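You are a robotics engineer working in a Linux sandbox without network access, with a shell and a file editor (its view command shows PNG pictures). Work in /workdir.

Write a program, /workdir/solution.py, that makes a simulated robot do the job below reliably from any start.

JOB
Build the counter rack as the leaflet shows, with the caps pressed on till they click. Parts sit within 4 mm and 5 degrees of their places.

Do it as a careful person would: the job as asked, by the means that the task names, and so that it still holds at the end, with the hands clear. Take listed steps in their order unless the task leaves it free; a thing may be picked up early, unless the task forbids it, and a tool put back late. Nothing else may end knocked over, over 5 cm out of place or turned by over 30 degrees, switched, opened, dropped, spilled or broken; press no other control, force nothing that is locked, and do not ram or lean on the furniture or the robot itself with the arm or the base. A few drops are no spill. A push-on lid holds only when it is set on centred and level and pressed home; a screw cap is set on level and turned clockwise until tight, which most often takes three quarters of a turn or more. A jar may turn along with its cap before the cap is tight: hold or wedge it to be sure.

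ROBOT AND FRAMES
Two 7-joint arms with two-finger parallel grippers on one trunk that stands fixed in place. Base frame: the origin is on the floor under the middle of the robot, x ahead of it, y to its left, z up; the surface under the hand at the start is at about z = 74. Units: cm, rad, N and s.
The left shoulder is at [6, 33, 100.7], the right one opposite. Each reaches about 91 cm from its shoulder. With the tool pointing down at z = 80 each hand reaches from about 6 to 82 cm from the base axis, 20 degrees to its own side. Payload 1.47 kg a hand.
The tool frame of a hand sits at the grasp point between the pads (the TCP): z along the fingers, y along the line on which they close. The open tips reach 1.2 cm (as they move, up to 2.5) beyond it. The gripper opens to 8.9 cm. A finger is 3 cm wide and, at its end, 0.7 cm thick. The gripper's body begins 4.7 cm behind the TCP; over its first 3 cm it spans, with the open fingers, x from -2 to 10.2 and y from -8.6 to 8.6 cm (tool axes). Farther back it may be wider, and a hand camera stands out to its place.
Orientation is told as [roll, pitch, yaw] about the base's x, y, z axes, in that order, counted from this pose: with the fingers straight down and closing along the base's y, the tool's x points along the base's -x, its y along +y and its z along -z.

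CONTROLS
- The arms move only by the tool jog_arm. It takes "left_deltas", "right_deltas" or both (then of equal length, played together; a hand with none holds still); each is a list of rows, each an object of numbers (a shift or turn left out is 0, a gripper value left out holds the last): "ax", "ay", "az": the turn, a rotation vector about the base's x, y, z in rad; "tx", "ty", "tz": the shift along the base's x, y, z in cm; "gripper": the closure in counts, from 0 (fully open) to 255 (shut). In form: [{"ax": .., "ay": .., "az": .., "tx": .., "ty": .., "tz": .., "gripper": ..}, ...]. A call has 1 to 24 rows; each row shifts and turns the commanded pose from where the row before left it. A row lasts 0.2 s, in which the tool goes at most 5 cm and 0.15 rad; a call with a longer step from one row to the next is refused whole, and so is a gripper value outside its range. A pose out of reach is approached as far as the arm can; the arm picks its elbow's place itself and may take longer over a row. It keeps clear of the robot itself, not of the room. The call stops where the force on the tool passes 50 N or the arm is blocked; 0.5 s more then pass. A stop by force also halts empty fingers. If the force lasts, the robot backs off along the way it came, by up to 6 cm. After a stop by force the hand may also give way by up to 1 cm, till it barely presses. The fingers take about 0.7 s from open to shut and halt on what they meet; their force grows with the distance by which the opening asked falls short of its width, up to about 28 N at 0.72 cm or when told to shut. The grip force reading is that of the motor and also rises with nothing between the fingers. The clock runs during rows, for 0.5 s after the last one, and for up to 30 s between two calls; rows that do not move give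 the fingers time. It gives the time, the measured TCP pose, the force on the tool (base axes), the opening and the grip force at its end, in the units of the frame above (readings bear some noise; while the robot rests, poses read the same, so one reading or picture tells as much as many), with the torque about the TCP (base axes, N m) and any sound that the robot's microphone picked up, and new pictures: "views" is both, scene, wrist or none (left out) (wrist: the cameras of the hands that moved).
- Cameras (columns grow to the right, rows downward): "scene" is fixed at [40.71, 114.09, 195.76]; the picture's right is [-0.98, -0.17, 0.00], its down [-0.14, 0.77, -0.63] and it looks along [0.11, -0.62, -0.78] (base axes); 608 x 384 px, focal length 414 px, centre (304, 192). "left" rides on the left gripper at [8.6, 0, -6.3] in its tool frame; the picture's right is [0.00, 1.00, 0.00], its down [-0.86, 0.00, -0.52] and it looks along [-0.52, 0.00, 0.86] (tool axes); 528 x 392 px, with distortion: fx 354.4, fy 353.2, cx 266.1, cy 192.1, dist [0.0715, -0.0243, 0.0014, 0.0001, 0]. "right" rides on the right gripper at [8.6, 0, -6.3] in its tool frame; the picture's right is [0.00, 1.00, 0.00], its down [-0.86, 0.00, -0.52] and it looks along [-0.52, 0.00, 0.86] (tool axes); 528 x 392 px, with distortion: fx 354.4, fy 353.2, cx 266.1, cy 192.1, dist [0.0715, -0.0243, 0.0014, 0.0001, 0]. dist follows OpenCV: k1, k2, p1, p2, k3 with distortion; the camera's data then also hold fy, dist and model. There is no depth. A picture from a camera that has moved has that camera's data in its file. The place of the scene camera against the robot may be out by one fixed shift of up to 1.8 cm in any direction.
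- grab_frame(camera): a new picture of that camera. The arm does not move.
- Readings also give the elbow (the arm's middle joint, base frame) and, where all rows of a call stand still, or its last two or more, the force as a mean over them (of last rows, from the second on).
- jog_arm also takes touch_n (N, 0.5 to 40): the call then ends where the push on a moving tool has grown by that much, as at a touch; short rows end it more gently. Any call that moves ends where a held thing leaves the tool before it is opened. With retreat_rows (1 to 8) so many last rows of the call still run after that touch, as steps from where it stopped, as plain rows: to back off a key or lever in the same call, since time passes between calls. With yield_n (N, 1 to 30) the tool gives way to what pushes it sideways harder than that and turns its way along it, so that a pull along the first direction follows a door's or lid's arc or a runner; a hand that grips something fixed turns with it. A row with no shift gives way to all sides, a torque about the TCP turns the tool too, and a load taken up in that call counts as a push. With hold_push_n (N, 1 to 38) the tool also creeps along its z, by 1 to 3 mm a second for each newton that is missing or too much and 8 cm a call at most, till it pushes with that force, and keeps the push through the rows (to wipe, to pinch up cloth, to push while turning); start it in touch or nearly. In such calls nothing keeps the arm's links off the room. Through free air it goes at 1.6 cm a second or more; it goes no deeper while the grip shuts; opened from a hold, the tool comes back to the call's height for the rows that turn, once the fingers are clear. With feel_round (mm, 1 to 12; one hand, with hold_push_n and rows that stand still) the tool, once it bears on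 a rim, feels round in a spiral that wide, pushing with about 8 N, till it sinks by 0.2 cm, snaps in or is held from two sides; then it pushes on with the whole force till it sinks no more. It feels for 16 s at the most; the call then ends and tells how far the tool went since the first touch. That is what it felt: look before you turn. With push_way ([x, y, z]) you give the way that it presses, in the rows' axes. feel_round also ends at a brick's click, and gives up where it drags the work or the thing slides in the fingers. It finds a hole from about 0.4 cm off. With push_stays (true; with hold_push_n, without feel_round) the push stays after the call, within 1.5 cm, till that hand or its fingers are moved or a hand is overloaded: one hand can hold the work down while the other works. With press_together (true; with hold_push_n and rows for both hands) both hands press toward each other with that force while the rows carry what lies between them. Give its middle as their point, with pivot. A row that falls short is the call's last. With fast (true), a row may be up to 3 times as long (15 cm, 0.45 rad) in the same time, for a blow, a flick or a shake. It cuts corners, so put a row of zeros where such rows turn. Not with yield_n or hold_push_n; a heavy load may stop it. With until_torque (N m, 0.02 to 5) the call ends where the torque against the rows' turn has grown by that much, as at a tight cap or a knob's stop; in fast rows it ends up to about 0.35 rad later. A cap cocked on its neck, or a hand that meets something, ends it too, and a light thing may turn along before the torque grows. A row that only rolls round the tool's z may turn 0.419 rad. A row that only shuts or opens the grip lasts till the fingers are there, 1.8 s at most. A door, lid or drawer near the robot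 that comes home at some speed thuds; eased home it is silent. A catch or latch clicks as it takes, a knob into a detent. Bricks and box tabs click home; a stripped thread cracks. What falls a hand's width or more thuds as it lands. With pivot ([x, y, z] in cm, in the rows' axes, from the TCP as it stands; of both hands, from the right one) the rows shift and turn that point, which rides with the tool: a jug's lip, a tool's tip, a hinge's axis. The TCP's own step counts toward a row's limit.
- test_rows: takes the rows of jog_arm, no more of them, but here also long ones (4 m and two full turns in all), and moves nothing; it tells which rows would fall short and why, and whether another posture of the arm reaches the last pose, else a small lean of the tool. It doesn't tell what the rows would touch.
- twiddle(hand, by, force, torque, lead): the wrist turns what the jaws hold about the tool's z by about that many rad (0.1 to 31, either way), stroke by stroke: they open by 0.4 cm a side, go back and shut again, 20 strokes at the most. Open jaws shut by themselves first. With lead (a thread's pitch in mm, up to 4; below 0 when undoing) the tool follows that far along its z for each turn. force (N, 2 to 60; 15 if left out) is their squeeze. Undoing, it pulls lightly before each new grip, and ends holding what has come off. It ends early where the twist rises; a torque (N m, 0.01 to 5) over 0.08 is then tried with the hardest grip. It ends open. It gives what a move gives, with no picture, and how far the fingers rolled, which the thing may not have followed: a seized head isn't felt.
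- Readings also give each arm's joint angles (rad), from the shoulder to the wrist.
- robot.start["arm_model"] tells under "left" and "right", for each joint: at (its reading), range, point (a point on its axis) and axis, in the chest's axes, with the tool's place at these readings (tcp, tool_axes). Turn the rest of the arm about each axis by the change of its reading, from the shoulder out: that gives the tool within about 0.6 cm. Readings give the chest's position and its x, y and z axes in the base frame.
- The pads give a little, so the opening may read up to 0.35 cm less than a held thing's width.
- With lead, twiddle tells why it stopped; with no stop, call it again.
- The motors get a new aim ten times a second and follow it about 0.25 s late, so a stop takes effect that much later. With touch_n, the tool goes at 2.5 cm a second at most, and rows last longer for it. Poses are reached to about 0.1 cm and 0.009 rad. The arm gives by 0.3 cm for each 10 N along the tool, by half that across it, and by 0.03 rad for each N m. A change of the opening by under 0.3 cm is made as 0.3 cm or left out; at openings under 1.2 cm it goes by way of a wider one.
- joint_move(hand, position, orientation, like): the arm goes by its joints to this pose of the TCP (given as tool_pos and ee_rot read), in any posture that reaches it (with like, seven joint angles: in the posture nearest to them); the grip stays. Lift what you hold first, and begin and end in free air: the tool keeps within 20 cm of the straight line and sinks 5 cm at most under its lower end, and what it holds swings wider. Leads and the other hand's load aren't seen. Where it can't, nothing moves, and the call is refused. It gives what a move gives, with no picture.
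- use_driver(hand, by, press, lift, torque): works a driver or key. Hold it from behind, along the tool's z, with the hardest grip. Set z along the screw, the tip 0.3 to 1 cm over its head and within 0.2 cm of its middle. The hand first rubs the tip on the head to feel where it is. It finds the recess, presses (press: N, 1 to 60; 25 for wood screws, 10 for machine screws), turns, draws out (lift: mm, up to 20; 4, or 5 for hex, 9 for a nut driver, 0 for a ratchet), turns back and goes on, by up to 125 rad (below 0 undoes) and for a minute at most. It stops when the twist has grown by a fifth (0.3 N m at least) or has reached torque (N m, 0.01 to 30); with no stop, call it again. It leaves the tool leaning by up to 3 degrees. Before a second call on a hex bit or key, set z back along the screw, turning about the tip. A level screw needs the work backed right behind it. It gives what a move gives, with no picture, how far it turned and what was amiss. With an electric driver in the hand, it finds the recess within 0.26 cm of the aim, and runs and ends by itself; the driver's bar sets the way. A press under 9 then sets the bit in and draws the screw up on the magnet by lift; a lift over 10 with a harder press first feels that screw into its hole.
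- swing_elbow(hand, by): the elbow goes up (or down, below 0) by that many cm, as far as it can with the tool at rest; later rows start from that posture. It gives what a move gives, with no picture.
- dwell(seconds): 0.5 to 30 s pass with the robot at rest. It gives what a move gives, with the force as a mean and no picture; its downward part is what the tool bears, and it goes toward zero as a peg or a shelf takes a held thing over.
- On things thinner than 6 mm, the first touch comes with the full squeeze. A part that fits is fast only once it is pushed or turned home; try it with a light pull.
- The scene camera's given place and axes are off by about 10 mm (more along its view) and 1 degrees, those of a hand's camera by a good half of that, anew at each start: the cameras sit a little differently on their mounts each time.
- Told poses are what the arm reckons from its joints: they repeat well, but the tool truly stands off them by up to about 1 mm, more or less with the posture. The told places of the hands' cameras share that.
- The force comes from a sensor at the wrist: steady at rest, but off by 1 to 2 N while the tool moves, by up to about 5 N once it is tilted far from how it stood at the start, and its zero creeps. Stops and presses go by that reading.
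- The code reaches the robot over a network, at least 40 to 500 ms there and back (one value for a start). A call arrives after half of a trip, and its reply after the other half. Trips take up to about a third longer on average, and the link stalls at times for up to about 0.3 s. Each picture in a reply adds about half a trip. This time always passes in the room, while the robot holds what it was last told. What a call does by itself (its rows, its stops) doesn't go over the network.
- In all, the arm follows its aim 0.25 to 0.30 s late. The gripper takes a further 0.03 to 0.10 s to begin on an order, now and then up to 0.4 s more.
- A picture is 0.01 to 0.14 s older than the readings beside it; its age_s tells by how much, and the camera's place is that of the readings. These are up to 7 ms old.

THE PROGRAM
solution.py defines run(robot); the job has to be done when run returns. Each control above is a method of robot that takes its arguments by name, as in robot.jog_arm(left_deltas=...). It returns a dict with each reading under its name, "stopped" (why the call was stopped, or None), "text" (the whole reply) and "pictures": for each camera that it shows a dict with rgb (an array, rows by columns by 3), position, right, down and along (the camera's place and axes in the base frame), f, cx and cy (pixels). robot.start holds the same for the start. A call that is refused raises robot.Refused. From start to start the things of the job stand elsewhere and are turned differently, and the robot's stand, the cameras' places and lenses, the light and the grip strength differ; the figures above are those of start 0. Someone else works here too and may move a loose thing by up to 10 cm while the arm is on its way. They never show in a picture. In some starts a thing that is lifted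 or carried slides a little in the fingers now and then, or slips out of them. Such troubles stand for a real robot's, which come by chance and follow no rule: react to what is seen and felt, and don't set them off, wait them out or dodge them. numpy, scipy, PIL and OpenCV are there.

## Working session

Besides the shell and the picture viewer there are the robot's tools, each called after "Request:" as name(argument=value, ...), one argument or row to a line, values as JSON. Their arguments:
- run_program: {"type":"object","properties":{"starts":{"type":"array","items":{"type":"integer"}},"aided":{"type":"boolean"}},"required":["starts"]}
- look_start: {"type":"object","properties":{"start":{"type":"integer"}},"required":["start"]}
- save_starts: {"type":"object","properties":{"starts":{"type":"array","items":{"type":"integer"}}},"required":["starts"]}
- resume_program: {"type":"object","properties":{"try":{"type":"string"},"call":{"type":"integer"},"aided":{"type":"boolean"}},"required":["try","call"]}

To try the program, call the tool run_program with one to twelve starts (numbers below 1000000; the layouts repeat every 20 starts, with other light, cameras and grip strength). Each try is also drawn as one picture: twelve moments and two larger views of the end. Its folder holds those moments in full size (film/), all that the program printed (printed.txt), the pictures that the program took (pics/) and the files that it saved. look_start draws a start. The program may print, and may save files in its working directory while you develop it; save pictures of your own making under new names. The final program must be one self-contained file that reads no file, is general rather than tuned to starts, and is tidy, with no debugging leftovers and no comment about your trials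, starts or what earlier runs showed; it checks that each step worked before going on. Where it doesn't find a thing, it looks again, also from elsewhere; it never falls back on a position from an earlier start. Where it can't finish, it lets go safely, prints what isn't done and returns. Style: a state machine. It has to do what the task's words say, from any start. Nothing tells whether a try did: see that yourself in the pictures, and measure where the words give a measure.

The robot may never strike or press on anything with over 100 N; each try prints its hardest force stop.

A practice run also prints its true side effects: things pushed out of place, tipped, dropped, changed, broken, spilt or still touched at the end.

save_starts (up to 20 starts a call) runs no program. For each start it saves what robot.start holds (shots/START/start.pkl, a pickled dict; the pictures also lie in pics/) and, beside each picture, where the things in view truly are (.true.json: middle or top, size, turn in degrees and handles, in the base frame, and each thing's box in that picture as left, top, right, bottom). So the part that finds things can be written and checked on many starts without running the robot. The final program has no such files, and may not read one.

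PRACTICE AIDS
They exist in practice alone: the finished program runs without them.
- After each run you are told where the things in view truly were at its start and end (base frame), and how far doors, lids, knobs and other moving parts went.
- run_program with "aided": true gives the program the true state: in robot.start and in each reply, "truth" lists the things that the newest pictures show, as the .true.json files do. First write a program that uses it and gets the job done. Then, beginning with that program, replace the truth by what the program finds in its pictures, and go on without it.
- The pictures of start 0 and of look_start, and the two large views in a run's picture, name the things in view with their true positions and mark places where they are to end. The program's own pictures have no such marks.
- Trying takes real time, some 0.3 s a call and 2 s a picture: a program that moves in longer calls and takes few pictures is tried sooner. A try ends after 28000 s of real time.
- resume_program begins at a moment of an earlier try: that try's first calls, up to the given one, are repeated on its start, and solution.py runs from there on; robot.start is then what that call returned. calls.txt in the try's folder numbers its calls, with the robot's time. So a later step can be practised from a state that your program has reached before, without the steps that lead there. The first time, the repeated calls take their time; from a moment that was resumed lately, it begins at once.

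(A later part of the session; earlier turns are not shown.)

```bash
cd /workdir; cat dev/src/70_sight.py
```

```text
# --------------------------------------------------------------------------------------
# Looking over the whole table
# --------------------------------------------------------------------------------------

STATIONS = np.array([((32, 10, 128), (60, 6, 78)), ((62, 12, 126), (66, -4, 78)), ((42, 26, 134), (46, 22, 78)),
                     ((68, 26, 128), (68, 40, 78)), ((54, 66, 126), (64, 36, 78)), ((30, 44, 130), (60, 46, 78))], float)
INVENTORY = {DECK: 2, BEAM: 4, HOLDER: 1, LEAFLET: 1, UPRIGHT: 4, CAP: 4}
LOOKING_OPENING = 1.5


def clear_the_view(arm):
    if abs(arm.opening - LOOKING_OPENING) > 0.4:
        arm.set_opening(LOOKING_OPENING)


def tour(cell, stray):
    """Pictures of the table from high over it, each hand on its own side, up to so far off the stations."""
    views = []
    for arm in cell.free_arms:
        clear_the_view(arm)
        for eye, target in STATIONS * (1, arm.side, 1):
            eye = eye + stray * cell.random.uniform((-1, -1, -0.5), (1, 1, 0.2))
            if go_to_best(arm, viewing_tools(eye, target, 12)):
                views.append(arm.look())
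    return views


def eyes_round(cell, target, distances, elevations, count):
    """Camera places on all sides of a point."""
    azimuth, elevation, distance = cell.random.uniform(*zip((0, 360), elevations, distances), (count, 3)).T
    return target + distance[:, None] * (heading(azimuth * DEG) * np.cos(elevation * DEG)[:, None] + np.outer(np.sin(elevation * DEG), Z))


def share_in_sight(eyes, points, blockers):
    """For each camera place, the share of the points that nothing hides."""
    hidden = np.zeros((len(points), len(eyes)), bool)
    for frame, boxes in blockers:
        back = inverse(frame)
        hidden |= [pierces(point, apply(back, eyes), boxes) for point in apply(back, points)]
    return 1 - hidden.mean(0)


def look_round(cell, target, count, elevations=(45, 85)):
    """Pictures of one spot from several sides."""
    views = []
    for arm in itertools.islice(itertools.cycle(cell.free_arms), count):
        eyes = eyes_round(cell, target, (30, 42), elevations, 80)
        costs = 6 * (1 - share_in_sight(eyes, target + 6 * CORNERS[1::2] * (1, 1, 0.2), cell.blockers()))
        for view in views:
            costs += 6 * ramp(norm(eyes - view.frame[:3, 3]), 22.0, 5.0)
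        if go_to_best(arm, viewing_tools(eyes, target, 4), np.repeat(costs, 4)):
            clear_the_view(arm)
            views.append(arm.look())
    return views


def refit(cell, part, views, freedom=any_way(0.05, 0.004)):
    """A fit close to the part's frame that leaves out what only just shows behind other parts."""
    return fit_pose(views, part.shape, part.frame, freedom, [(frame, grown(boxes, 0.25)) for frame, boxes in cell.blockers(part)], (4, 2))


def is_gone(fit):
    """Whether the pictures show the part's place without it; the less they show, the worse the fit has to be."""
    return (0.3 - fit.support) * math.sqrt(fit.count) > 0.6


def find_plinth(cell, views):
    """The plinth's frame; the cameras' mountings are set right on it."""
    guesses = usual_guesses(Chart(views), PLINTH)
    if guesses:
        frame = max(guesses, key=lambda guess: guess[0])[1][0]
        plinth = Part(PLINTH, fit_pose(views, PLINTH, frame, on_table(1.0, 0.05), reaches=(14, 8)).frame)
        errors = [arm.camera.error for arm in cell.arms]
        calibrate(views, [plinth], [], (16, 10, 6, 3, 2))
        if fit_pose(views, PLINTH, plinth.frame, on_table(0.1, 0.01), reaches=(2,)).support > 0.8 * GOOD_SUPPORT:
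            return plinth.frame
        for arm, error in zip(cell.arms, errors):
            arm.camera.error = error
    raise Setback("the plinth is not to be seen")


def still_there(cell, part, views):
    """Refits a loose part; false if the pictures show its place without it."""
    fit = refit(cell, part, views, on_table(0.3, 0.03) if part.level else any_way(0.2, 0.02))
    if fit.support > NEW_SUPPORT:
        part.frame = fit.frame
    return not is_gone(fit)


def missing(cell, shape):
    return INVENTORY[shape] - sum(part.shape is shape for part in cell.parts)


def take_stock(cell, views, hints=()):
    """Adds the parts that the pictures show and that were not known yet; hints are parts where they may be."""
    chart = Chart(views, tall=[part for part in cell.rack if part.shape is UPRIGHT])
    shelves = [part.frame[2, 3] + RIB + 0.3 for part in cell.rack if part.shape is DECK]
    for shape in INVENTORY:
        if missing(cell, shape):
            frames = [hint.frame for hint in hints if hint.shape is shape]
            cell.parts += find(chart, shape, missing(cell, shape), cell.parts, frames, shelves)
            if shape in (BEAM, CAP):
                calibrate(views, [part for part in cell.parts if part.level and part.shape not in (LEAFLET, HOLDER)],
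                          cell.parts, (4, 2))


# --------------------------------------------------------------------------------------
# Looking at the work
# --------------------------------------------------------------------------------------

CLOSE_REACHES, SURE_SUPPORT = (16, 6, 2), 0.5
LOOKOUT_DIP = 10 * DEG


def share_in_picture(tools, points):
    """For each tool pose, the share of the points that its camera shows clear of the fingers."""
    cameras = tools @ CAMERA
    across, down, depth = np.moveaxis((points - cameras[:, None, :3, 3]) @ cameras[:, :3, :3], -1, 0)
    return ((np.abs(across) < 0.66 * depth) & (np.abs(down + LOOKOUT_DIP * depth) < 0.32 * depth)).mean(1)


def watch(worker, part, points, coming=()):
    """Yields pictures of these points of a part, taken by the free hand, each across the line of sight of the last.

    The free hand keeps out of the postures that the worker is coming to.
    """
    cell, observer, target = worker.cell, worker.other, points.mean(0)
    blockers = [*cell.blockers(part), *cell.robot_blockers(observer)[1:]]
    distances = 0.9 * norm(points - target).max() + np.array([18.0, 32.0])
    eye = apply(observer.tool, CAMERA[:3, 3])
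    seen = share_in_sight(eye[None], points, blockers) * share_in_picture(observer.tool[None], points)
    if seen[0] > 0.6 and norm(eye - target) < distances[1] + 4.0 and observer.opening < 2 * LOOKING_OPENING:
        yield observer.look()
    else:
        eye = apply(worker.tool, CAMERA[:3, 3])
    while True:
        eyes = eyes_round(cell, target, distances, (22 if part.shape is DECK else 10, 70), 600)
        eyes = eyes[norm(eyes - observer.kinematics.shoulder) < 76]
        end_on = ((unit(eyes - target) @ (points - target).T) ** 2).sum(1) / ((points - target) ** 2).sum()
        costs = (10 * (1 - share_in_sight(eyes, points, blockers)) + 0.1 * norm(eyes - target) + 8 * end_on
                 + 8 * (unit(eyes - target) @ unit(eye - target)) ** 2)
        for batch in np.array_split(np.argsort(costs), 3):
            tools = viewing_tools(eyes[batch], target, 6, LOOKOUT_DIP)
            if go_to_best(observer, tools, np.repeat(costs[batch], 6) + 10 * (1 - share_in_picture(tools, points)), coming):
                break
        else:
            return
        clear_the_view(observer)
        eye = apply(observer.tool, CAMERA[:3, 3])
        yield observer.look()


def slid(part, distances):
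    """The part's frame and, if it is long and thin, that frame slid along its length."""
    if part.shape not in (UPRIGHT, BEAM):
        return [part.frame]
    along = part.frame[:3, np.argmax(np.diff(part.shape.bounds))]
    return [part.frame] + [shifted(part.frame, sign * distance * along) for distance in distances for sign in (-1, 1)]


def sight_loose(arm, part):
    """Refits a part that lies before the hand."""
    standing = part.shape is UPRIGHT and abs(part.frame[2, 2]) > 0.5
    freedom = on_table(0.5, 0.06) if part.level else any_way(0.25, 0.02)
    views, blockers = [arm.look()], arm.cell.blockers(part)
    fit = best_fit(views, part.shape, slid(part, () if standing else (1.5, 3.0, 4.5, 6.0)), freedom, blockers, CLOSE_REACHES, trust=1.1)
    if fit.support < GOOD_SUPPORT:
        raise Lost(part, "is no longer where it was")
    part.frame = right_way_up(views, part.shape, fit.frame, blockers)


def is_askew(arm):
    """Whether the load is held by its edges and not by two faces."""
    return np.abs(arm.grip[1, :3]).max() < math.cos(9 * DEG) and arm.load.shape is not DECK


def play_in_hand(arm):
    """How the load may be off in the fingers: it slides and swivels between the pads, and a thin wall sags."""
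    sag, swivel = {DECK: (0.05, 0.06), CAP: (0.005, 0.008)}.get(arm.load.shape, (0.015, 0.06))
    freedom = np.kron(np.eye(2), arm.tool[:3, :3]) @ np.diag([0.35, 0.2, 0.35, sag, swivel, sag])
    if is_askew(arm):
        freedom = np.column_stack([freedom, np.r_[0, 0, 0, 0.15 * arm.load.frame[:3, 2]]])
    return Unknown([arm.load], freedom, apply(arm.tool, (tip_reach(arm.opening) - 1.0) * Z))


def slipped(arm, centre):
    """Frames to which the load may have slipped between the pads."""
    frame, axes = arm.load.frame, arm.tool[:3, :3]
    if arm.load.shape is DECK:
        slips = [turned(frame, angle * DEG * cross(axes[:, 1], frame[:3, 2]), centre) for angle in range(-28, 29, 7)]
    else:
        slips = [shifted(frame, 1.2 * axes @ way) for way in (0 * X, X, -X, Z, -Z)]
    return [turned(slip, angle * DEG * axes[:, 1], centre) for slip in slips for angle in range(-40, 41, 8)]


def play_of_rack(cell):
    """How the rack may be off: as a whole on the table, each upright about its foot, and each other part."""
    plinth, *others = cell.rack
    return [Unknown(cell.rack, on_table(0.2, 0.006), plinth.centre)] + [
        Unknown([part], np.diag([0, 0, 0, 0.012, 0.012, 0.02])[:, 3:], part.frame[:3, 3]) if part.shape is UPRIGHT
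        else Unknown([part], any_way(0.08, 0.02 if part.shape is CAP else 0.005), part.centre) for part in others]


def sight_rack(cell, views, wanted):
    """Refits the rack, and tells which of the wanted parts are gone from it."""
    adjust(views, play_of_rack(cell), cell.parts, (12, 6), wobble=0.1)
    return [part for part in wanted if is_gone(refit(cell, part, views))]


def sight_load(arm, views):
    """Finds how the load sits in the fingers: much as it did, or else slid and swivelled further."""
    (part,), freedom, centre = play_in_hand(arm)
    blockers = arm.cell.blockers(part)

    def search(frames):
        return best_fit(views, part.shape, frames, freedom, blockers, CLOSE_REACHES, centre, trust=1.07)

    fit = search(slid(part, (0.9, 1.8, 2.7, 3.6)))
    if fit.support < SURE_SUPPORT or part.shape is DECK:
        fit = search([fit.frame, *slipped(arm, centre)])
    if part.shape is UPRIGHT:
        fit = search([fit.frame @ alike for alike in UPRIGHT.alike])
    if fit.support < GOOD_SUPPORT:
        raise Setback(f"the {part.shape.name} is not to be seen in the fingers")
    arm.hold(part, fit.frame)


def sight_work(arm, points, bearers=(), coming=()):
    """Refits the load together with the parts that are to bear it; tells whether the free hand had a view."""
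    cell, views = arm.cell, list(itertools.islice(watch(arm, arm.load, points, coming), 2))
    if views:
        if bearers and (gone := sight_rack(cell, views, [cell.rack[0], *bearers])):
            raise Lost(gone[0], "is no longer where it was")
        sight_load(arm, views)
        adjust([*views, arm.look()], [play_in_hand(arm), *(play_of_rack(cell) if bearers else ())], cell.parts, (8, 4, 2), wobble=0.15)
        arm.hold(arm.load, arm.load.frame)
    return bool(views)


def sight_seated(cell, place, views):
    """How far the part in a place is off its seat, by these pictures."""
    part = place.part
    part.frame = place.goal()
    adjust(views, [Unknown([part], any_way(0.3, 0.03), part.centre), *play_of_rack(cell)], cell.parts, (10, 5, 2), wobble=0.15)
    return place.misfit(part.frame, place.goal()) if refit(cell, part, views).support > GOOD_SUPPORT else np.inf
```

```bash
cd /workdir; cat dev/src/72_skills.py
```

```text
# --------------------------------------------------------------------------------------
# Skills: taking up, handing over, putting in place
# --------------------------------------------------------------------------------------

SEATED = 0.4
PRESS_FORCES = (26.0, 32.0, 38.0)


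def widest_opening(space, tool, width):
    """The widest opening that the hand has room for on its way to the grasp."""
    tools = np.array([backed(tool, distance) for distance in np.linspace(0, HOVER, 7)])
    openings = width + np.array([3.6, 2.8, 2.0, 1.5, FINGER_ROOM])
    gaps = np.array([space.hand_gaps(tools, hand_solid(width + 0.9, opening)).min() for opening in openings])
    return openings[np.argmax(gaps >= min(0.5, gaps[-1] - 0.01))]


def pinched_frame(arm, part, tool):
    """Where the part is once the fingers have centred it; the opening tells whether they have turned it too."""
    spins = np.arange(-45, 46, 3 if part.shape in (UPRIGHT, CAP) and abs(tool[2, 1]) < 0.1 else 45) * DEG
    turned_tools = pose(rotation=turn(np.outer(spins, Z))) @ tool
    widths = np.abs(turned_tools[:, :3, 1]) @ np.diff(part.shape.hull[0])[:, 0]
    return arm.tool @ inverse(turned_tools[np.argmin(np.abs(widths - arm.opening) + 0.3 * np.abs(spins))])


def grasp(arm, part, tool, width):
    """Moves in from the hover and shuts the fingers; tells whether they hold the part."""
    opening = arm.opening
    if not all(arm.advance(backed(part.frame @ tool, distance)) for distance in (0.6 * HOVER, 0.0)):
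        return False
    arm.set_opening(0.0)
    narrowest = min(width, np.diff(part.shape.hull[0]).min() if part.shape is not CAP else CAP_WIDTH)
    if not max(0.4 * narrowest, narrowest - 0.45) < arm.opening < width + 0.5:
        arm.set_opening(opening)
        return False
    arm.hold(part, pinched_frame(arm, part, tool) if part.shape in (UPRIGHT, CAP) else arm.tool @ inverse(tool))
    return True


def take_up(pick):
    _, arm, part, tool, width, joints = pick
    aim = part.frame @ tool
    go_to_start(arm, postures_along(arm, joints, [aim, raised(aim, LIFT)]))
    arm.set_opening(widest_opening(arm.cell.space(arm), aim, width))
    sight_loose(arm, part)
    if norm((part.frame @ tool - aim)[:3, 3]) > 1.0:
        raise Lost(part, "has been shifted")
    if not grasp(arm, part, tool, width):
        raise Lost(part, "did not come between the fingers")
    arm.way_back = [raised(arm.aim, LIFT)]
    arm.withdraw()


def hand_over(giver, tool, width, postures):
    taker, part = giver.other, giver.load
    go_to_start(giver, [postures[0]])
    aim = part.frame @ tool
    sight_work(giver, apply(part.frame, part.shape.corners[:8]))
    if is_astray(aim, part.frame @ tool):
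        raise Setback(f"the {part.shape.name} has slid in the fingers")
    taker.set_opening(width + 2.0)
    taker.travel(postures[1])
    if not grasp(taker, part, tool, width):
        raise Setback(f"the {taker.name} hand did not get hold of the {part.shape.name}")
    taker.way_back = []
    giver.way_back = [backed(giver.aim, HOVER)]
    giver.let_go(2.0)
    giver.withdraw()


def is_astray(planned, needed):
    """Whether the tool would have to leave its planned pose by so much that the plan no longer holds."""
    shift, spin = difference(planned, needed)
    return norm(shift) > 2.0 or norm(spin) > 10 * DEG


class Placing:
    """Puts an arm's load into a place in the rack, while the other hand watches."""

    def __init__(self, arm, place, plan):
        self.arm, self.place, self.drop, self.part = arm, place, plan.drop, arm.load
        self.clicks_before = arm.cell.clicks
        arm.hold(self.part, self.part.frame @ inverse(plan.symmetry))
        self.planned = [self.carrying(step.frame) for step in self.way]
        seated = self.carrying(self.end)
        self.postures = postures_along(arm, plan.joints, [*self.planned[1:], seated, *way_out(place, seated)])

    @property
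    def way(self):
        return self.place.way_in(self.place.goal())

    @property
    def end(self):
        """The frame in which the load is to be let go."""
        return raised(self.place.goal(), self.drop)

    @property
    def height(self):
        return self.part.frame[2, 3] - self.end[2, 3]

    @property
    def points(self):
        return apply(self.part.frame, self.place.key_points())

    def carrying(self, frame):
        """The tool pose that brings the load to a frame."""
        return frame @ inverse(self.arm.grip)

    def run(self, wary):
        self.bring_in(wary)
        self.seat()
        self.release()
        self.check()
        self.arm.withdraw()

    def look(self):
        if not sight_work(self.arm, self.points, [bearer.part for bearer in self.place.bearers], self.postures):
            raise Setback(f"the {self.arm.other.name} hand has no view of the {self.place.name}")

    def line_up(self, number):
        """Brings the load to this step of its way by sight; a large correction is looked at again."""
        for _ in range(3):
            self.look()
            aim = self.way[number].frame
            if is_astray(self.planned[number], self.carrying(aim)):
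                raise Setback(f"the {self.part.shape.name} has slid in the fingers")
            off = self.place.misfit(self.part.frame, aim)
            if self.arm.jog(self.carrying(aim)) and off < 0.8:
                return
        raise Setback(f"the {self.place.name} does not line up")

    def bring_in(self, wary):
        go_to_start(self.arm, self.postures)
        for number, step in enumerate(self.way):
            if number and not self.arm.advance(self.carrying(self.way[number].frame)):
                raise Setback(f"the {self.place.name} touched something on its way in")
            if step.look or wary and not number:
                self.line_up(number)

    def seat(self):
        """Lowers the load; if it catches on the way, lifts it and lines it up anew."""
        arm = self.arm
        for _ in range(3):
            arm.way_back.append(arm.aim)
            arm.jog(self.carrying(raised(self.end, 0.0 if self.drop else -0.3)), step=0.3)
            if self.settle():
                return
            arm.jog(arm.way_back.pop(), touch=15.0)
            self.line_up(-1)
        raise Setback(f"the {self.place.name} does not go in")

    def settle(self):
        """Tells whether the lowered load is in. A long part can swivel unfelt, so it is looked at."""
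        self.look()
        return self.place.misfit(self.part.frame, self.end) < SEATED + 0.05

    def release(self):
        arm = self.arm
        arm.way_back = way_out(self.place, arm.aim)[::-1]
        arm.let_go(FINGER_ROOM)
        self.place.fill(self.part)
        arm.jog(arm.way_back.pop(), touch=15.0)

    def check(self):
        """Makes sure that the part has stayed in its seat; before it is given up, it is looked at from another side."""
        views = [self.arm.look()]
        for view in itertools.islice(watch(self.arm, self.part, self.points, self.postures), 2):
            views.append(view)
            if sight_seated(self.arm.cell, self.place, views) < SEATED:
                self.place.fill(self.part)
                return
        raise Lost(self.part, f"does not sit right as the {self.place.name}")


class Plugging(Placing):
    """A part that catches on the rim of its seat is felt into it."""

    loose_height = SEATED

    def settle(self):
        if self.height > self.loose_height:
            self.arm.press_down(12.0, feel_round=4)
        return self.height < self.loose_height


class Capping(Plugging):
    """A cap would slide in the fingers before it clicks, so it is let go and pressed with their shut tips."""

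    loose_height = CAP_DEPTH / 2

    def check(self):
        super().check()
        arm = self.arm
        tips = backed(pose(self.part.frame[:3, 3] + CAP_HEIGHT * Z, arm.aim[:3, :3]), tip_reach(0.0) - 0.4)
        arm.set_opening(0.0)
        if arm.advance(raised(tips, 3.0)) and not arm.advance(raised(tips, -1.0)):
            for force in PRESS_FORCES:
                if arm.cell.clicks == self.clicks_before:
                    arm.press_down(force)
        self.place.clicked = arm.cell.clicks > self.clicks_before


class SettingDown(Placing):
    """Sets the load down on a free spot of the table."""

    def look(self):
        sight_work(self.arm, self.points, (), self.postures)

    def settle(self):
        return self.height < 2 * SEATED

    def check(self):
        sight_loose(self.arm, self.part)


def put_in(arm, place, plan, wary=False):
    way = SettingDown if isinstance(place, Spot) else {UPRIGHT: Plugging, CAP: Capping}.get(place.shape, Placing)
    way(arm, place, plan).run(wary)
```

```bash
cd /workdir; cat dev/src/80_machine.py
```

```text
# --------------------------------------------------------------------------------------
# The state machine
# --------------------------------------------------------------------------------------

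PATIENCE = 70


class State(Enum):
    SURVEY = auto()
    CHOOSE = auto()
    PICK = auto()
    ROUTE = auto()
    HAND_OVER = auto()
    INSERT = auto()
    SET_DOWN = auto()
    RECOVER = auto()
    INSPECT = auto()
    GIVE_UP = auto()
    LET_GO = auto()
    LEAVE = auto()
    END = auto()


AFTER_TROUBLE = {State.INSPECT: State.LEAVE, State.GIVE_UP: State.LET_GO, State.LET_GO: State.LEAVE, State.LEAVE: State.END}


class Job:
    """Each state is a method that does its work and returns the next state.

    Trouble leads to RECOVER. Unrest counts the troubles since the last part went in, and makes the
    plans vary; after PATIENCE states in which no part has gone in, the job is given up.
    """

    def __init__(self, robot):
        self.cell = Cell(robot)
        self.places, self.lost, self.cleared, self.stranded = [], [], [], {}
        self.pick_plan = self.handover = self.plan = None
        self.clearing, self.unsure = False, True
        self.idle = self.unrest = self.searches = 0

    def run(self, state=State.SURVEY):
        while state is not State.END:
            self.idle += 1
            if self.idle == PATIENCE:
                state = State.GIVE_UP
            try:
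                state = getattr(self, state.name.lower())()
            except (Setback, Lost) as trouble:
                print(f"{state.name}: {trouble}")
                self.unrest += 1
                if isinstance(trouble, Lost):
                    self.doubt(trouble.part)
                state = AFTER_TROUBLE.get(state, State.RECOVER)

    # What the states ask about the job

    @property
    def place(self):
        """The first place that is still empty."""
        return next((place for place in self.places if not place.part), None)

    @property
    def carrier(self):
        return next((arm for arm in self.cell.arms if arm.load), None)

    def loose(self, *shapes):
        held = [arm.load for arm in self.cell.arms]
        return [part for part in self.cell.parts if part.shape in shapes and not part.done and part not in held]

    def rack_to_come(self, shape):
        """The parts that will have been added by the time that the last one of this shape is in."""
        last = max(number for number, place in enumerate(self.places) if place.shape is shape)
        return [Part(place.shape, place.goal()) for place in self.places[:last + 1] if not place.part]

    def is_stranded(self, part):
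        """Whether the growing rack would put the part out of reach."""
        if part not in self.stranded:
            gone = self.loose(UPRIGHT, part.shape) if part.shape is not CAP else self.loose(*RESTS)
            self.stranded[part] = not np.isfinite(best_pick(self.cell, part, None, gone, self.rack_to_come(part.shape)).cost)
        return self.stranded[part]

    def plan_clearing(self, part):
        """Plans to move the part to a free spot, or first another that is in its way; false if neither can be done."""
        if part in self.cleared:
            return False
        self.pick_plan, self.clearing = best_pick(self.cell, part, unrest=self.unrest), True
        if not np.isfinite(self.pick_plan.cost):
            others = [other for other in self.loose(*RESTS) if other is not part and other not in self.cleared]
            picks = (best_pick(self.cell, other, unrest=self.unrest) for other in obstructions(self.cell, part, others))
            self.pick_plan = next((pick for pick in picks if np.isfinite(pick.cost)), None)
        return self.pick_plan is not None

    # Keeping track of the parts

    def doubt(self, part):
        """Notes that a part has to be looked for. Unless it has been dropped, it is kept clear of till then."""
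        self.unsure = True
        if part.shape is PLINTH:
            return
        self.lost.append(part)
        part.done = False
        for place in self.places:
            if place.part is part:
                place.part = None
        for arm in self.cell.arms:
            if arm.load is part:
                arm.load = None
                self.strike_off([part])

    def strike_off(self, parts):
        self.cell.parts = [part for part in self.cell.parts if part not in parts]

    def look_about(self):
        """Pictures of the whole table and of the spots where parts were lost, taken from safely high up."""
        cell = self.cell
        for arm in cell.arms if self.places else ():
            park(arm)
        self.strike_off(self.lost)
        cell.unseen = [UNSEEN]
        try:
            views = tour(cell, 8.0 if self.unrest else 0.0)
            for part in self.lost[-2:]:
                views += look_round(cell, part.centre * (1, 1, 0) + TABLE * Z, 3)
        finally:
            cell.unseen = []
        return views

    def locate_rack(self, views):
        """Finds the plinth, unless it is seen where it was. Whatever stands on it goes with it."""
        cell = self.cell
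        if not self.places:
            cell.parts.append(Part(PLINTH, find_plinth(cell, views), done=True))
            self.places = rack_places(cell.rack[0])
        elif not still_there(cell, plinth := cell.rack[0], views):
            frames = find_plinth(cell, views) @ PLINTH.symmetry
            plinth.frame = max(frames, key=lambda frame: frame[:3, 0] @ plinth.frame[:3, 0])
            self.stranded.clear()
        for place in self.places:
            if place.part:
                place.fill(place.part)

    def adopt(self):
        """Counts as placed the parts that have been found sitting in an empty place."""
        for place in self.places:
            for part, symmetry in itertools.product(self.loose(place.shape), place.shape.symmetry):
                if not place.part and place.misfit(part.frame @ symmetry, place.goal()) < SEATED:
                    place.fill(part)

    # The states

    def survey(self):
        cell, views = self.cell, self.look_about()
        self.locate_rack(views)
        self.strike_off([part for part in self.loose(*INVENTORY) if not still_there(cell, part, views)])
        take_stock(cell, views, self.lost)
        self.adopt()
        self.lost = [part for part in self.lost if missing(cell, part.shape)]
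        unfound = [shape.name for shape in INVENTORY if missing(cell, shape)]
        self.searches = self.searches + 1 if unfound else 0
        if self.searches % 3:
            raise Setback(f"not yet found: {', '.join(unfound)}")
        self.unsure = False
        return State.ROUTE if self.carrier else State.CHOOSE

    def choose(self):
        cell, place = self.cell, self.place
        if not place:
            return State.INSPECT
        candidates = self.loose(place.shape)
        if not candidates:
            return State.SURVEY if self.searches < 6 else State.GIVE_UP
        stranded = sorted(filter(self.is_stranded, self.loose(*RESTS)), key=lambda part: part in candidates)
        urgent = [stranded.pop()] if stranded and stranded[-1] in candidates else []
        if any(self.plan_clearing(part) for part in stranded):
            return State.PICK
        onward = onward_costs(cell, place)
        if not any(np.isfinite(costs).any() for costs in onward.values()):
            near_by = sorted(self.loose(*RESTS), key=lambda part: norm(part.centre - place.goal()[:3, 3]))
            if any(self.plan_clearing(part) for part in near_by):
                return State.PICK
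            raise Setback(f"there is no way in for the {place.name}")
        for parts in (urgent, candidates):
            picks = [best_pick(cell, part, onward, unrest=self.unrest) for part in parts]
            if any(np.isfinite(pick.cost) for pick in picks):
                self.pick_plan, self.clearing = min(picks, key=lambda pick: pick.cost), False
                return State.PICK
            if any(self.plan_clearing(part) for part in parts):
                return State.PICK
        raise Lost(candidates[0], "is out of reach")

    def pick(self):
        take_up(self.pick_plan)
        self.stranded.pop(self.pick_plan.part, None)
        self.cleared += [self.pick_plan.part] * self.clearing
        return State.ROUTE

    def route(self):
        arm = self.carrier
        if self.clearing or arm.load.shape is not self.place.shape:
            return State.SET_DOWN
        self.plan = plan_placing(arm, [self.place])[0]
        direct = np.inf if is_askew(arm) else self.plan.cost
        if direct > HANDOVER_COST + 3.0 and arm.load.shape in (UPRIGHT, BEAM):
            self.handover = plan_handover(arm, onward_costs(self.cell, self.place), direct - 2.0, self.unrest)
            if self.handover:
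                return State.HAND_OVER
        return State.INSERT if np.isfinite(direct) else State.SET_DOWN

    def hand_over(self):
        hand_over(self.carrier, *self.handover[1:])
        return State.ROUTE

    def insert(self):
        place = self.place
        put_in(self.carrier, place, self.plan, wary=self.unrest > 0)
        print(f"The {place.name} is in.")
        self.idle, self.unrest, self.cleared = 0, 0, []
        return State.CHOOSE

    def set_down(self):
        arm = self.carrier
        shape = arm.load.shape
        onward = onward_costs(self.cell, self.place) if shape is self.place.shape and not self.clearing else None
        put_in(arm, *plan_set_down(arm, self.rack_to_come(shape), onward))
        return State.CHOOSE

    def recover(self):
        for arm in self.cell.arms:
            arm.withdraw()
        self.clearing |= self.unrest % 4 == 0
        return State.SURVEY if self.unsure else State.ROUTE if self.carrier else State.CHOOSE

    def inspect(self):
        """Looks the finished rack over from all round."""
        cell = self.cell
        views = look_round(cell, cell.rack[0].centre + 14 * Z, 4, elevations=(30, 65))
        sight_rack(cell, views, ())
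        for place in self.places:
            if place.misfit(place.part.frame, place.goal()) > SEATED or not is_seen(cell, place.part, views):
                print(f"The {place.name} does not seem to sit right.")
        print("The rack is built.")
        return State.LEAVE

    def give_up(self):
        print("Not done:", ", ".join(place.name for place in self.places if not place.part) if self.places else "the whole rack")
        for arm in self.cell.arms:
            arm.withdraw()
        if self.carrier:
            put_in(self.carrier, *plan_set_down(self.carrier, [], None))
        return State.LEAVE

    def let_go(self):
        """Where the load cannot be taken to a free spot, it is lowered onto what is below."""
        for arm in self.cell.arms:
            arm.withdraw()
            if arm.load:
                arm.advance(raised(arm.aim, TABLE - arm.tool[2, 3]))
                arm.let_go(FINGER_ROOM)
                arm.withdraw()
        return State.LEAVE

    def leave(self):
        for arm in self.cell.arms:
            arm.withdraw()
            park(arm)
        return State.END


def run(robot):
    Job(robot).run()
```

```bash
cd /workdir; cat dev/src/60_robot.py dev/src/62_grasps.py dev/src/64_places.py
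```

```text
# --------------------------------------------------------------------------------------
# The robot and what it believes about the room
# --------------------------------------------------------------------------------------

ROW_KEYS = ("tx", "ty", "tz", "ax", "ay", "az")
IN_FRONT, OVER_TABLE = (18.0, 120.0), (33.0, 64.0)
BEHIND = np.array([span((-40, -9), 24, (60, 220)), span((-60, -24), 200, (60, 220))])
UNSEEN = np.array([span((24, 110), 220, (TABLE, 97.0)), span((82, 110), 220, (TABLE, 102.0))])


class Setback(Exception):
    """A step did not work; the state machine decides what to try next."""


class Refusal(Setback):
    """The robot would not carry out a call."""


class Lost(Exception):
    """A part is not where it was believed to be."""

    def __init__(self, part, why):
        super().__init__(f"the {part.shape.name} {why}")
        self.part = part


class Arm:
    """One arm: its readings, its load and the calls that move it."""

    def __init__(self, cell, name, kinematics):
        self.cell, self.name, self.kinematics = cell, name, kinematics
        self.side = np.sign(kinematics.shoulder[1])
        self.camera = Camera()
        self.aim = pose()
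        self.load = self.grip = self.pinch = None
        self.way_back = []

    def read(self, reply):
        rotation = Rotation.from_euler("xyz", reply[f"{self.name}_ee_rot"]).as_matrix() @ TOOL_DOWN
        self.tool = pose(reply[f"{self.name}_tool_pos"], rotation)
        self.joints = np.array(reply[f"{self.name}_joint angles"])
        self.force = np.array(reply[f"{self.name}_contact_force"])
        self.opening = float(np.clip(reply[f"{self.name}_opening"], 0, FULL_OPENING))
        shift, spin = difference(self.aim, self.tool)
        if norm(shift) > 0.4 or norm(spin) > 0.03:
            self.aim = self.tool
        if self.load:
            self.load.frame = self.tool @ self.grip

    def hold(self, part, frame):
        """Notes that the part is in the fingers, at this frame."""
        if self.load is not part:
            self.load, self.pinch = part, self.opening
        self.grip, part.frame = inverse(self.tool) @ frame, frame

    @property
    def other(self):
        return next(arm for arm in self.cell.arms if arm is not self)

    @property
    def body(self):
        """The hand with its load, in the tool frame."""
        return merged([hand_solid(self.opening)] + ([solid(self.grip, self.load.shape.hull)] if self.load else []))

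    @property
    def balls(self):
        return link_balls(*self.kinematics.frames(self.joints))[0]

    def play_rows(self, rows, **options):
        return self.cell.call("jog_arm", **{f"{self.name}_deltas": rows}, **options)

    def jog(self, target, touch=5.0, step=1.0):
        """Feels its way along a straight line; tells whether it got to the end without a touch."""
        start = self.aim
        shift, spin = difference(start, target)
        count = math.ceil(max(norm(shift) / step, norm(spin) / (0.04 * step)) - 0.01)
        for first in range(0, count, 24):
            rows = [dict(zip(ROW_KEYS, map(float, np.r_[shift, spin] / count)))] * min(24, count - first)
            self.aim = between(start, target, (first + len(rows)) / count)
            if self.play_rows(rows, touch_n=touch)["stopped"]:
                self.aim = self.tool
                return False
        return True

    def press_down(self, force, **options):
        self.play_rows([{}] * 8, hold_push_n=force, push_way=[0.0, 0.0, -1.0], **options)
        self.aim = self.tool

    def advance(self, target):
        """Jogs one step further into a tight place, and notes the way back."""
        self.way_back.append(self.aim)
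        return self.jog(target)

    def withdraw(self):
        """Goes back to free air by the way that has been noted."""
        while self.way_back:
            self.jog(self.way_back.pop(), touch=15.0, step=2.0)

    def set_opening(self, opening):
        self.play_rows([{"gripper": int(np.clip(round(255 * (1 - opening / FULL_OPENING)), 0, 255))}])

    def let_go(self, room):
        self.load = None
        self.set_opening(self.opening + room)

    def travel(self, goal):
        """Goes to a posture through free air."""
        if np.abs(goal - self.joints).max() < 0.02:
            return
        space, body = self.cell.space(self), self.body
        for clearance in (2.8, 1.2):
            path = find_path(space, body, self.joints, goal, clearance, OVER_TABLE if self.load else IN_FRONT)
            if path:
                break
        else:
            raise Setback(f"there is no free path for the {self.name} arm")
        for posture in path:
            for piece in short_moves(self.kinematics, self.joints, posture, 1.5 if self.load else 2.6):
                self.move_joints(piece)

    def move_joints(self, posture):
        """One straight move of the joints; if it is refused, the same move in two halves."""
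        tool = self.kinematics.forward(posture)
        angles = Rotation.from_matrix(tool[:3, :3] @ TOOL_DOWN).as_euler("xyz")
        try:
            reply = self.cell.call("joint_move", hand=self.name, position=tool[:3, 3].tolist(),
                                   orientation=angles.tolist(), like=posture.tolist())
        except Refusal:
            if np.abs(posture - self.joints).max() < 0.1:
                raise
            for half in ((self.joints + posture) / 2, posture):
                self.move_joints(half)
            return
        if reply["stopped"] or np.abs(self.joints - posture).max() > 0.35:
            raise Setback(f"the {self.name} arm did not get to its posture")
        self.aim = tool

    def look(self):
        picture = self.cell.call("grab_frame", camera=self.name)["pictures"][self.name]
        return View(picture, self.camera, self.cell.robot_blockers(self))


class Cell:
    """The two arms and the things that they know of."""

    def __init__(self, robot):
        self.robot = robot
        chest = pose(robot.start["chest position"], np.array(robot.start["chest axes"]).T)
        self.arms = [Arm(self, name, Kinematics(robot.start["arm_model"][name], chest)) for name in ("left", "right")]
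        self.columns = np.array([arm.kinematics.shoulder - k * 6 * Z for arm in self.arms for k in range(2, 5)])
        self.parts = []
        self.unseen = [UNSEEN]
        self.clicks = 0
        self.random = np.random.default_rng(0)
        for arm in self.arms:
            arm.read(robot.start)

    def call(self, control, **arguments):
        try:
            reply = getattr(self.robot, control)(**arguments)
        except self.robot.Refused as refusal:
            raise Refusal(f"{control} was refused: {refusal}") from None
        for arm in self.arms:
            if f"{arm.name}_tool_pos" in reply:
                arm.read(reply)
        self.clicks += any(sound in reply["text"] for sound in ("snap", "click"))
        for arm in self.arms:
            if arm.load and (arm.opening < 0.5 * arm.pinch or f"({arm.name} hand): the held thing left" in reply["text"]):
                raise Lost(arm.load, "slipped out of the fingers")
        return reply

    @property
    def rack(self):
        """The parts that are in their places, beginning with the plinth."""
        return [part for part in self.parts if part.done]

    @property
    def free_arms(self):
        return [arm for arm in self.arms if not arm.load]

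    def blockers(self, but=None):
        return [part.blocker for part in self.parts if part is not but]

    def space(self, arm, without=(), extra=(), postures=None):
        """What the arm has to keep clear of, with the other arm in the given postures or as it stands."""
        other = arm.other
        parts = [part for part in [*self.parts, *extra] if part is not arm.load and part not in without]
        solids = [solid(*part.blocker) for part in parts] + [solid(pose(), boxes) for boxes in (BEHIND, *self.unseen)]
        balls, radii = [self.columns, other.kinematics.shoulder], [np.full(len(self.columns), 6.5), LINK_RADII[:1]]
        for posture in [other.joints] if postures is None else postures:
            frames = other.kinematics.frames(posture)
            solids.append(solid(frames[2][0], hand_boxes(other.opening)))
            if other.load and other.load not in without:
                solids.append(solid(frames[2][0] @ other.grip, other.load.shape.hull))
            balls.append(link_balls(*frames)[0])
            radii.append(LINK_RADII)
        return Space(arm.kinematics, merged(solids), np.vstack(balls), np.concatenate(radii))

    def robot_blockers(self, arm):
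        """The parts of the robot that may hide something from the arm's camera."""
        cubes = arm.other.balls[:, :, None] + 0.85 * LINK_RADII[:, None, None] * (-1, 1)
        return [(arm.tool, grown(finger_boxes(arm.opening)[:8], 0.1)),
                (arm.other.tool, hand_boxes(arm.other.opening)), (pose(), cubes)]


def viewing_tools(eyes, targets, rolls, dip=0.0):
    """Tool poses that put the camera at each eye, looking at its target, for several rolls.

    With a dip, the target shows so far above the picture's middle, away from the fingers.
    """
    along = unit(np.atleast_2d(targets - eyes))[:, None]
    level = unit(cross(along, unit(Z + 0.01 * X)))
    angles = 2 * math.pi * np.arange(rolls)[:, None] / rolls
    right = np.cos(angles) * level + np.sin(angles) * cross(along, level)
    axes = np.stack([right, cross(along, right), np.broadcast_to(along, right.shape)], -1)
    return (pose(np.atleast_2d(eyes)[:, None], axes @ turn(-dip * X)) @ inverse(CAMERA)).reshape(-1, 4, 4)


def go_to_best(arm, tools, costs=0.0, coming=()):
    """Takes the arm to the cheapest of the tool poses that it can get to; tells whether it did.

    It stays out of the postures that the other arm is coming to.
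    """
    space, body = arm.cell.space(arm, postures=[arm.other.joints, *coming]), arm.body
    reach = reach_along(space, tools[:, None], body, arm.joints, space.hand_gaps(tools, body) > 2.5)
    total = reach.costs + costs
    for best in np.argsort(total)[:3]:
        if np.isfinite(total[best]):
            try:
                arm.travel(reach.joints[best])
                return True
            except Setback:
                continue
    return False


def park(arm, coming=()):
    """Takes the arm out of the other one's way."""
    random = arm.cell.random
    spots = random.uniform((34, 38, 108), (50, 58, 124), (24, 3)) * (1, arm.side, 1)
    rotations = turn(np.outer(random.uniform(-math.pi, math.pi, len(spots)), Z)) @ (arm.tool[:3, :3] if arm.load else TOOL_DOWN)
    go_to_best(arm, pose(spots, rotations), coming=coming)


def postures_along(arm, first, tools):
    postures = [first]
    for tool in tools:
        postures.append(arm.kinematics.follow(postures[-1], tool[None], 6)[0][0])
    return postures


def go_to_start(arm, postures):
    """Takes the arm to the first of the postures, once the other arm has made room for all of them."""
    other = arm.other
    crossed = other.tool[1, 3] * other.side < -5.0
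    if crossed or arm.cell.space(other, postures=postures).gaps(other.joints[None], other.body)[0] < 1.0:
        park(other, postures)
    try:
        arm.travel(postures[0])
    except Setback:
        park(other, postures)
        arm.travel(postures[0])
# --------------------------------------------------------------------------------------
# Grasps, as tool poses in the part's frame
# --------------------------------------------------------------------------------------

Grasps = namedtuple("Grasps", "tools widths costs askew")
FINGER_ROOM = 1.1
HAND_BALLS = np.array([(0, 0, 0.5, 3.0), (0, 3.5, -4.5, 3.4), (0, -3.5, -4.5, 3.4), (0, 0, -10.5, 5.8),
                       (0, 0, -17, 5.8), (9.2, 0, -8.5, 3.6), (0, 0, -26, 8.5)])


def backed(tools, distance):
    """The tool poses, drawn back along their fingers."""
    return shifted(tools, -distance * tools[..., :3, 2])


def pinches(shape, centres, closing, width, depths, cost=0.0, askew=False, angles=range(0, 360, 15)):
    """Grasps that close along one line round the centres, with the tips so deep beyond them."""
    first = -Z if abs(closing[2]) < 0.5 else Y
    tools, costs = [], []
    for centre, depth, angle, sign in itertools.product(np.array(centres, float), depths, angles, (1, -1)):
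        approach = math.cos(angle * DEG) * first + math.sin(angle * DEG) * cross(closing, first)
        tools.append(pose(centre + approach * (depth - tip_reach(width)), axes_from(approach, sign * closing)))
        costs.append(cost + 0.1 * norm(centre - shape.middle) + 0.8 * (max(depths) - depth))
    tools, hand, part = np.array(tools), hand_solid(width + 0.4, width + FINGER_ROOM), solid(pose(), shape.hull)
    free = np.min([body_gaps(backed(tools, distance), hand, part) for distance in (0, 2, 4)], 0) > 0.15
    return Grasps(tools[free], np.full(free.sum(), width), np.array(costs)[free], np.full(free.sum(), askew))


def corner_pinches(shape, centres, width, depths):
    """Grasps on a square part that are turned against its faces, for where the arm can do no better."""
    return [pinches(shape, centres, heading((quarter + angle) * DEG),
                    round(width * math.sqrt(2) * math.cos((45 - abs(angle)) * DEG), 2), depths,
                    cost=1.0 + abs(angle) / 15, askew=True, angles=range(-90, 91, 15))
            for quarter in (0, 90) for angle in (-30, -15, 15, 30, 45)]


@cache
def grasps_of(shape):
    if shape is UPRIGHT:
        along = [(0, 0, z) for z in (2.5, 6.3, 9.8, 11.5, 13.2, 16.5, 20.2)]
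        groups = [pinches(shape, along, closing, POST, (0.55, 1.5)) for closing in (X, Y)]
        groups += corner_pinches(shape, [(0, 0, 11.5), (0, 0, 20.2)], POST, (1.8,))
    elif shape is BEAM:
        along = [(x, 0, 0) for x in range(-8, 9, 2)]
        angles = [side + tilt for side in (0, 180) for tilt in range(-60, 61, 15)]
        groups = [pinches(shape, along, Y, 1.4, (0.0, 0.75), angles=angles),
                  pinches(shape, along, Z, 2.2, (0.35, 0.9), cost=0.8, angles=angles)]
    elif shape is DECK:
        angles, depths = range(-60, 61, 10), (0.3, 0.65, 0.95)
        groups = [pinches(shape, [(x, y, 2.2) for x in (-4, -2, 0, 2, 4) for y in (-7.05, 7.05)], Y, 0.3, depths, angles=angles),
                  pinches(shape, [(x, y, 2.2) for x in (-10.65, 10.65) for y in (-2, 0, 2)], X, 0.3, depths, 3.0, angles=angles)]
        groups = [group._replace(costs=group.costs + 0.3 * np.abs(dot(group.tools[:, :2, 3], cross(group.tools[:, :3, 1], Z)[:, :2])))
                  for group in groups]
    else:
        centre = [(0, 0, 1.0)]
        groups = [pinches(shape, centre, closing, CAP_WIDTH, (-0.1, 0.3, 0.7)) for closing in (X, Y)]
        groups += corner_pinches(shape, centre, CAP_WIDTH, (0.3, 0.7))
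    return Grasps(*(np.concatenate(column) for column in zip(*groups)))


@cache
def twins_of(shape):
    """For each turn that leaves the shape as it is, which grasp each grasp turns into."""
    tools = grasps_of(shape).tools
    return np.array([cdist((symmetry @ tools).reshape(-1, 16), tools.reshape(-1, 16)).argmin(1) for symmetry in shape.symmetry])


def crowding(first, second):
    """Cost of having one hand at each of the first tool poses and the other at each of the second."""
    one, two = (HAND_BALLS[:, :3] @ np.swapaxes(tools[:, :3, :3], 1, 2) + tools[:, None, :3, 3] for tools in (first, second))
    gaps = np.full((len(first), len(second)), FAR)
    for a, b in np.ndindex(len(HAND_BALLS), len(HAND_BALLS)):
        np.minimum(gaps, cdist(one[:, a], two[:, b]) - HAND_BALLS[a, 3] - HAND_BALLS[b, 3], out=gaps)
    spread = ramp(cdist(one[:, -1], two[:, -1]), 20.0, 42.0)
    return np.where(gaps > 0.2, 0.25 * (FAR - gaps) + 2.0 * (1 - spread), np.inf).astype(np.float32)


@cache
def crowding_of(shape):
    return crowding(grasps_of(shape).tools, grasps_of(shape).tools)
# --------------------------------------------------------------------------------------
# The places of the parts in the rack, and the way into each
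# --------------------------------------------------------------------------------------

RACK_TOP = TABLE + PLATE + POST_HEIGHT
Step = namedtuple("Step", "frame look", defaults=(False,))


def level_frame(position, along):
    return pose(position, turn(yaw_of(along) * Z))


def raised(frame, height):
    return shifted(frame, height * Z)


class Place:
    """Where a part belongs. Its goal follows from where the things that bear it really are.

    The way in is a list of the part's frames that ends right over the goal. The hand leaves by
    drawing back along its fingers and then, where it would stand among the uprights, by rising.
    """

    shape, drops, draw_back, rise_to = None, (0.0,), 8.0, 0.0

    def __init__(self, name, bearers):
        self.name, self.bearers, self.part = name, bearers, None

    @property
    def frame(self):
        return self.part.frame if self.part else self.goal()

    def fill(self, part):
        self.part, part.done, part.frame = part, True, self.goal()

    def goal(self):
        raise NotImplementedError

    def way_in(self, goal):
        raise NotImplementedError

    def key_points(self):
        """Points of the part at which it has to fit, in its own frame."""
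        return self.shape.corners

    def misfit(self, frame, aim):
        return norm(apply(frame, self.key_points()) - apply(aim, self.key_points())).max()


class Base(Place):
    shape = PLINTH


class Socket(Place):
    shape = UPRIGHT

    def __init__(self, name, base, x, y):
        super().__init__(name, [base])
        self.seat = level_frame((x, y, PLATE), -x * X)

    def goal(self):
        return self.bearers[0].frame @ self.seat

    def way_in(self, goal):
        return [Step(raised(goal, 9.5)), Step(raised(goal, 6.0), look=True)]

    def key_points(self):
        return np.array([(0, 0, 0.0), (0, 0, 8.0), (2.0, 0, 4.0)])


class Pockets(Place):
    """A beam has only 2 mm of play between its uprights, so it is swung in between them end by end."""

    shape, drops, draw_back, rise_to = BEAM, (0.0, 0.4, 0.8, 1.2), 4.0, RACK_TOP + 5.0

    def __init__(self, name, sockets, floor):
        super().__init__(name, sockets)
        self.floor = floor

    def goal(self):
        a, b = (apply(socket.frame, (POST / 2, 0, self.floor + TONGUE_DROP)) for socket in self.bearers)
        return level_frame((a + b) / 2, b - a)

    def way_in(self, goal):
        along, over = goal[:3, 0], raised(goal, POCKET_DEPTH + 0.8)
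        side = -np.sign(goal[0, 1])
        aside = side * goal[:3, 1]
        swung = turned(over, -side * 6.5 * DEG * Z, apply(over, 12.4 * X))
        beside = shifted(swung, 2.6 * aside - 0.6 * along)
        return [Step(raised(beside, RACK_TOP + 4.0 - beside[2, 3])), Step(beside, look=True),
                Step(shifted(swung, -0.6 * along)), Step(shifted(swung, 0.22 * along)),
                Step(shifted(over, 0.22 * along)), Step(over)]

    def key_points(self):
        return np.array([(-12.0, 0, 0), (12.0, 0, 0)])


class Shelf(Place):
    shape, draw_back, rise_to = DECK, 4.0, RACK_TOP + 5.0

    def __init__(self, name, beams, sockets):
        super().__init__(name, [*beams, *sockets])

    def goal(self):
        beams, posts = (np.array([place.frame for place in group]) for group in (self.bearers[:2], self.bearers[2:]))
        along = unit(beams[0, :3, 0] + np.sign(beams[0, :3, 0] @ beams[1, :3, 0]) * beams[1, :3, 0])
        centre = beams[:, :3, 3].mean(0) + (BEAM_TOP - RIB) * Z
        between_posts = (posts[:, :3, 3] + posts[:, :3, 2] * (centre[2] - posts[:, 2:3, 3])).mean(0)
        return level_frame(centre + along * ((between_posts - centre) @ along), along)

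    def way_in(self, goal):
        over_pockets = TABLE + PLATE + POCKET_FLOORS[1] + POCKET_DEPTH + 0.2 - goal[2, 3]
        last = [Step(raised(goal, 1.6), look=True)] if over_pockets > 3 else []
        return [Step(raised(goal, RACK_TOP + 4.5 - goal[2, 3]), look=True), Step(raised(goal, over_pockets), look=True), *last]

    def key_points(self):
        return np.array([(x, y, RIB) for x in (-10.5, 10.5) for y in (-6.0, 6.0)])


class PostTop(Place):
    shape, draw_back, clicked = CAP, 7.0, False

    def goal(self):
        return self.bearers[0].frame @ pose((POST_HEIGHT - CAP_DEPTH) * Z)

    def way_in(self, goal):
        return [Step(raised(goal, 6.0)), Step(raised(goal, CAP_DEPTH + 0.8), look=True)]


class Spot(Place):
    """A free spot on the table."""

    drops = (0.0, 0.3, 0.6, 1.0)

    def __init__(self, shape, frame):
        super().__init__("table", [])
        self.shape, self.rest = shape, frame

    def fill(self, part):
        part.frame = self.rest

    def goal(self):
        return self.rest

    def way_in(self, goal):
        return [Step(raised(goal, 6.0), look=True), Step(raised(goal, 1.5))]


def rack_places(plinth):
    """The places in the order of the leaflet's steps. Within a step the far side comes first."""
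    base = Base("plinth", [])
    base.part = plinth
    far, left = np.sign(plinth.frame[0, 1]), np.sign(plinth.frame[1, 0])
    rows = {name: [Socket(f"{name} {end} upright", base, 13.5 * left * x, 6.5 * far * y) for end, x in (("left", 1), ("right", -1))]
            for name, y in (("far", 1), ("near", -1))}
    sockets = [*rows["far"], *rows["near"]]
    places = list(sockets)
    for level, floor in zip(("lower", "upper"), POCKET_FLOORS):
        beams = [Pockets(f"{level} {name} beam", row, floor) for name, row in rows.items()]
        places += [*beams, Shelf(f"{level} deck", beams, sockets)]
    return places + [PostTop(f"cap of the {socket.name}", [socket]) for socket in sockets]
```

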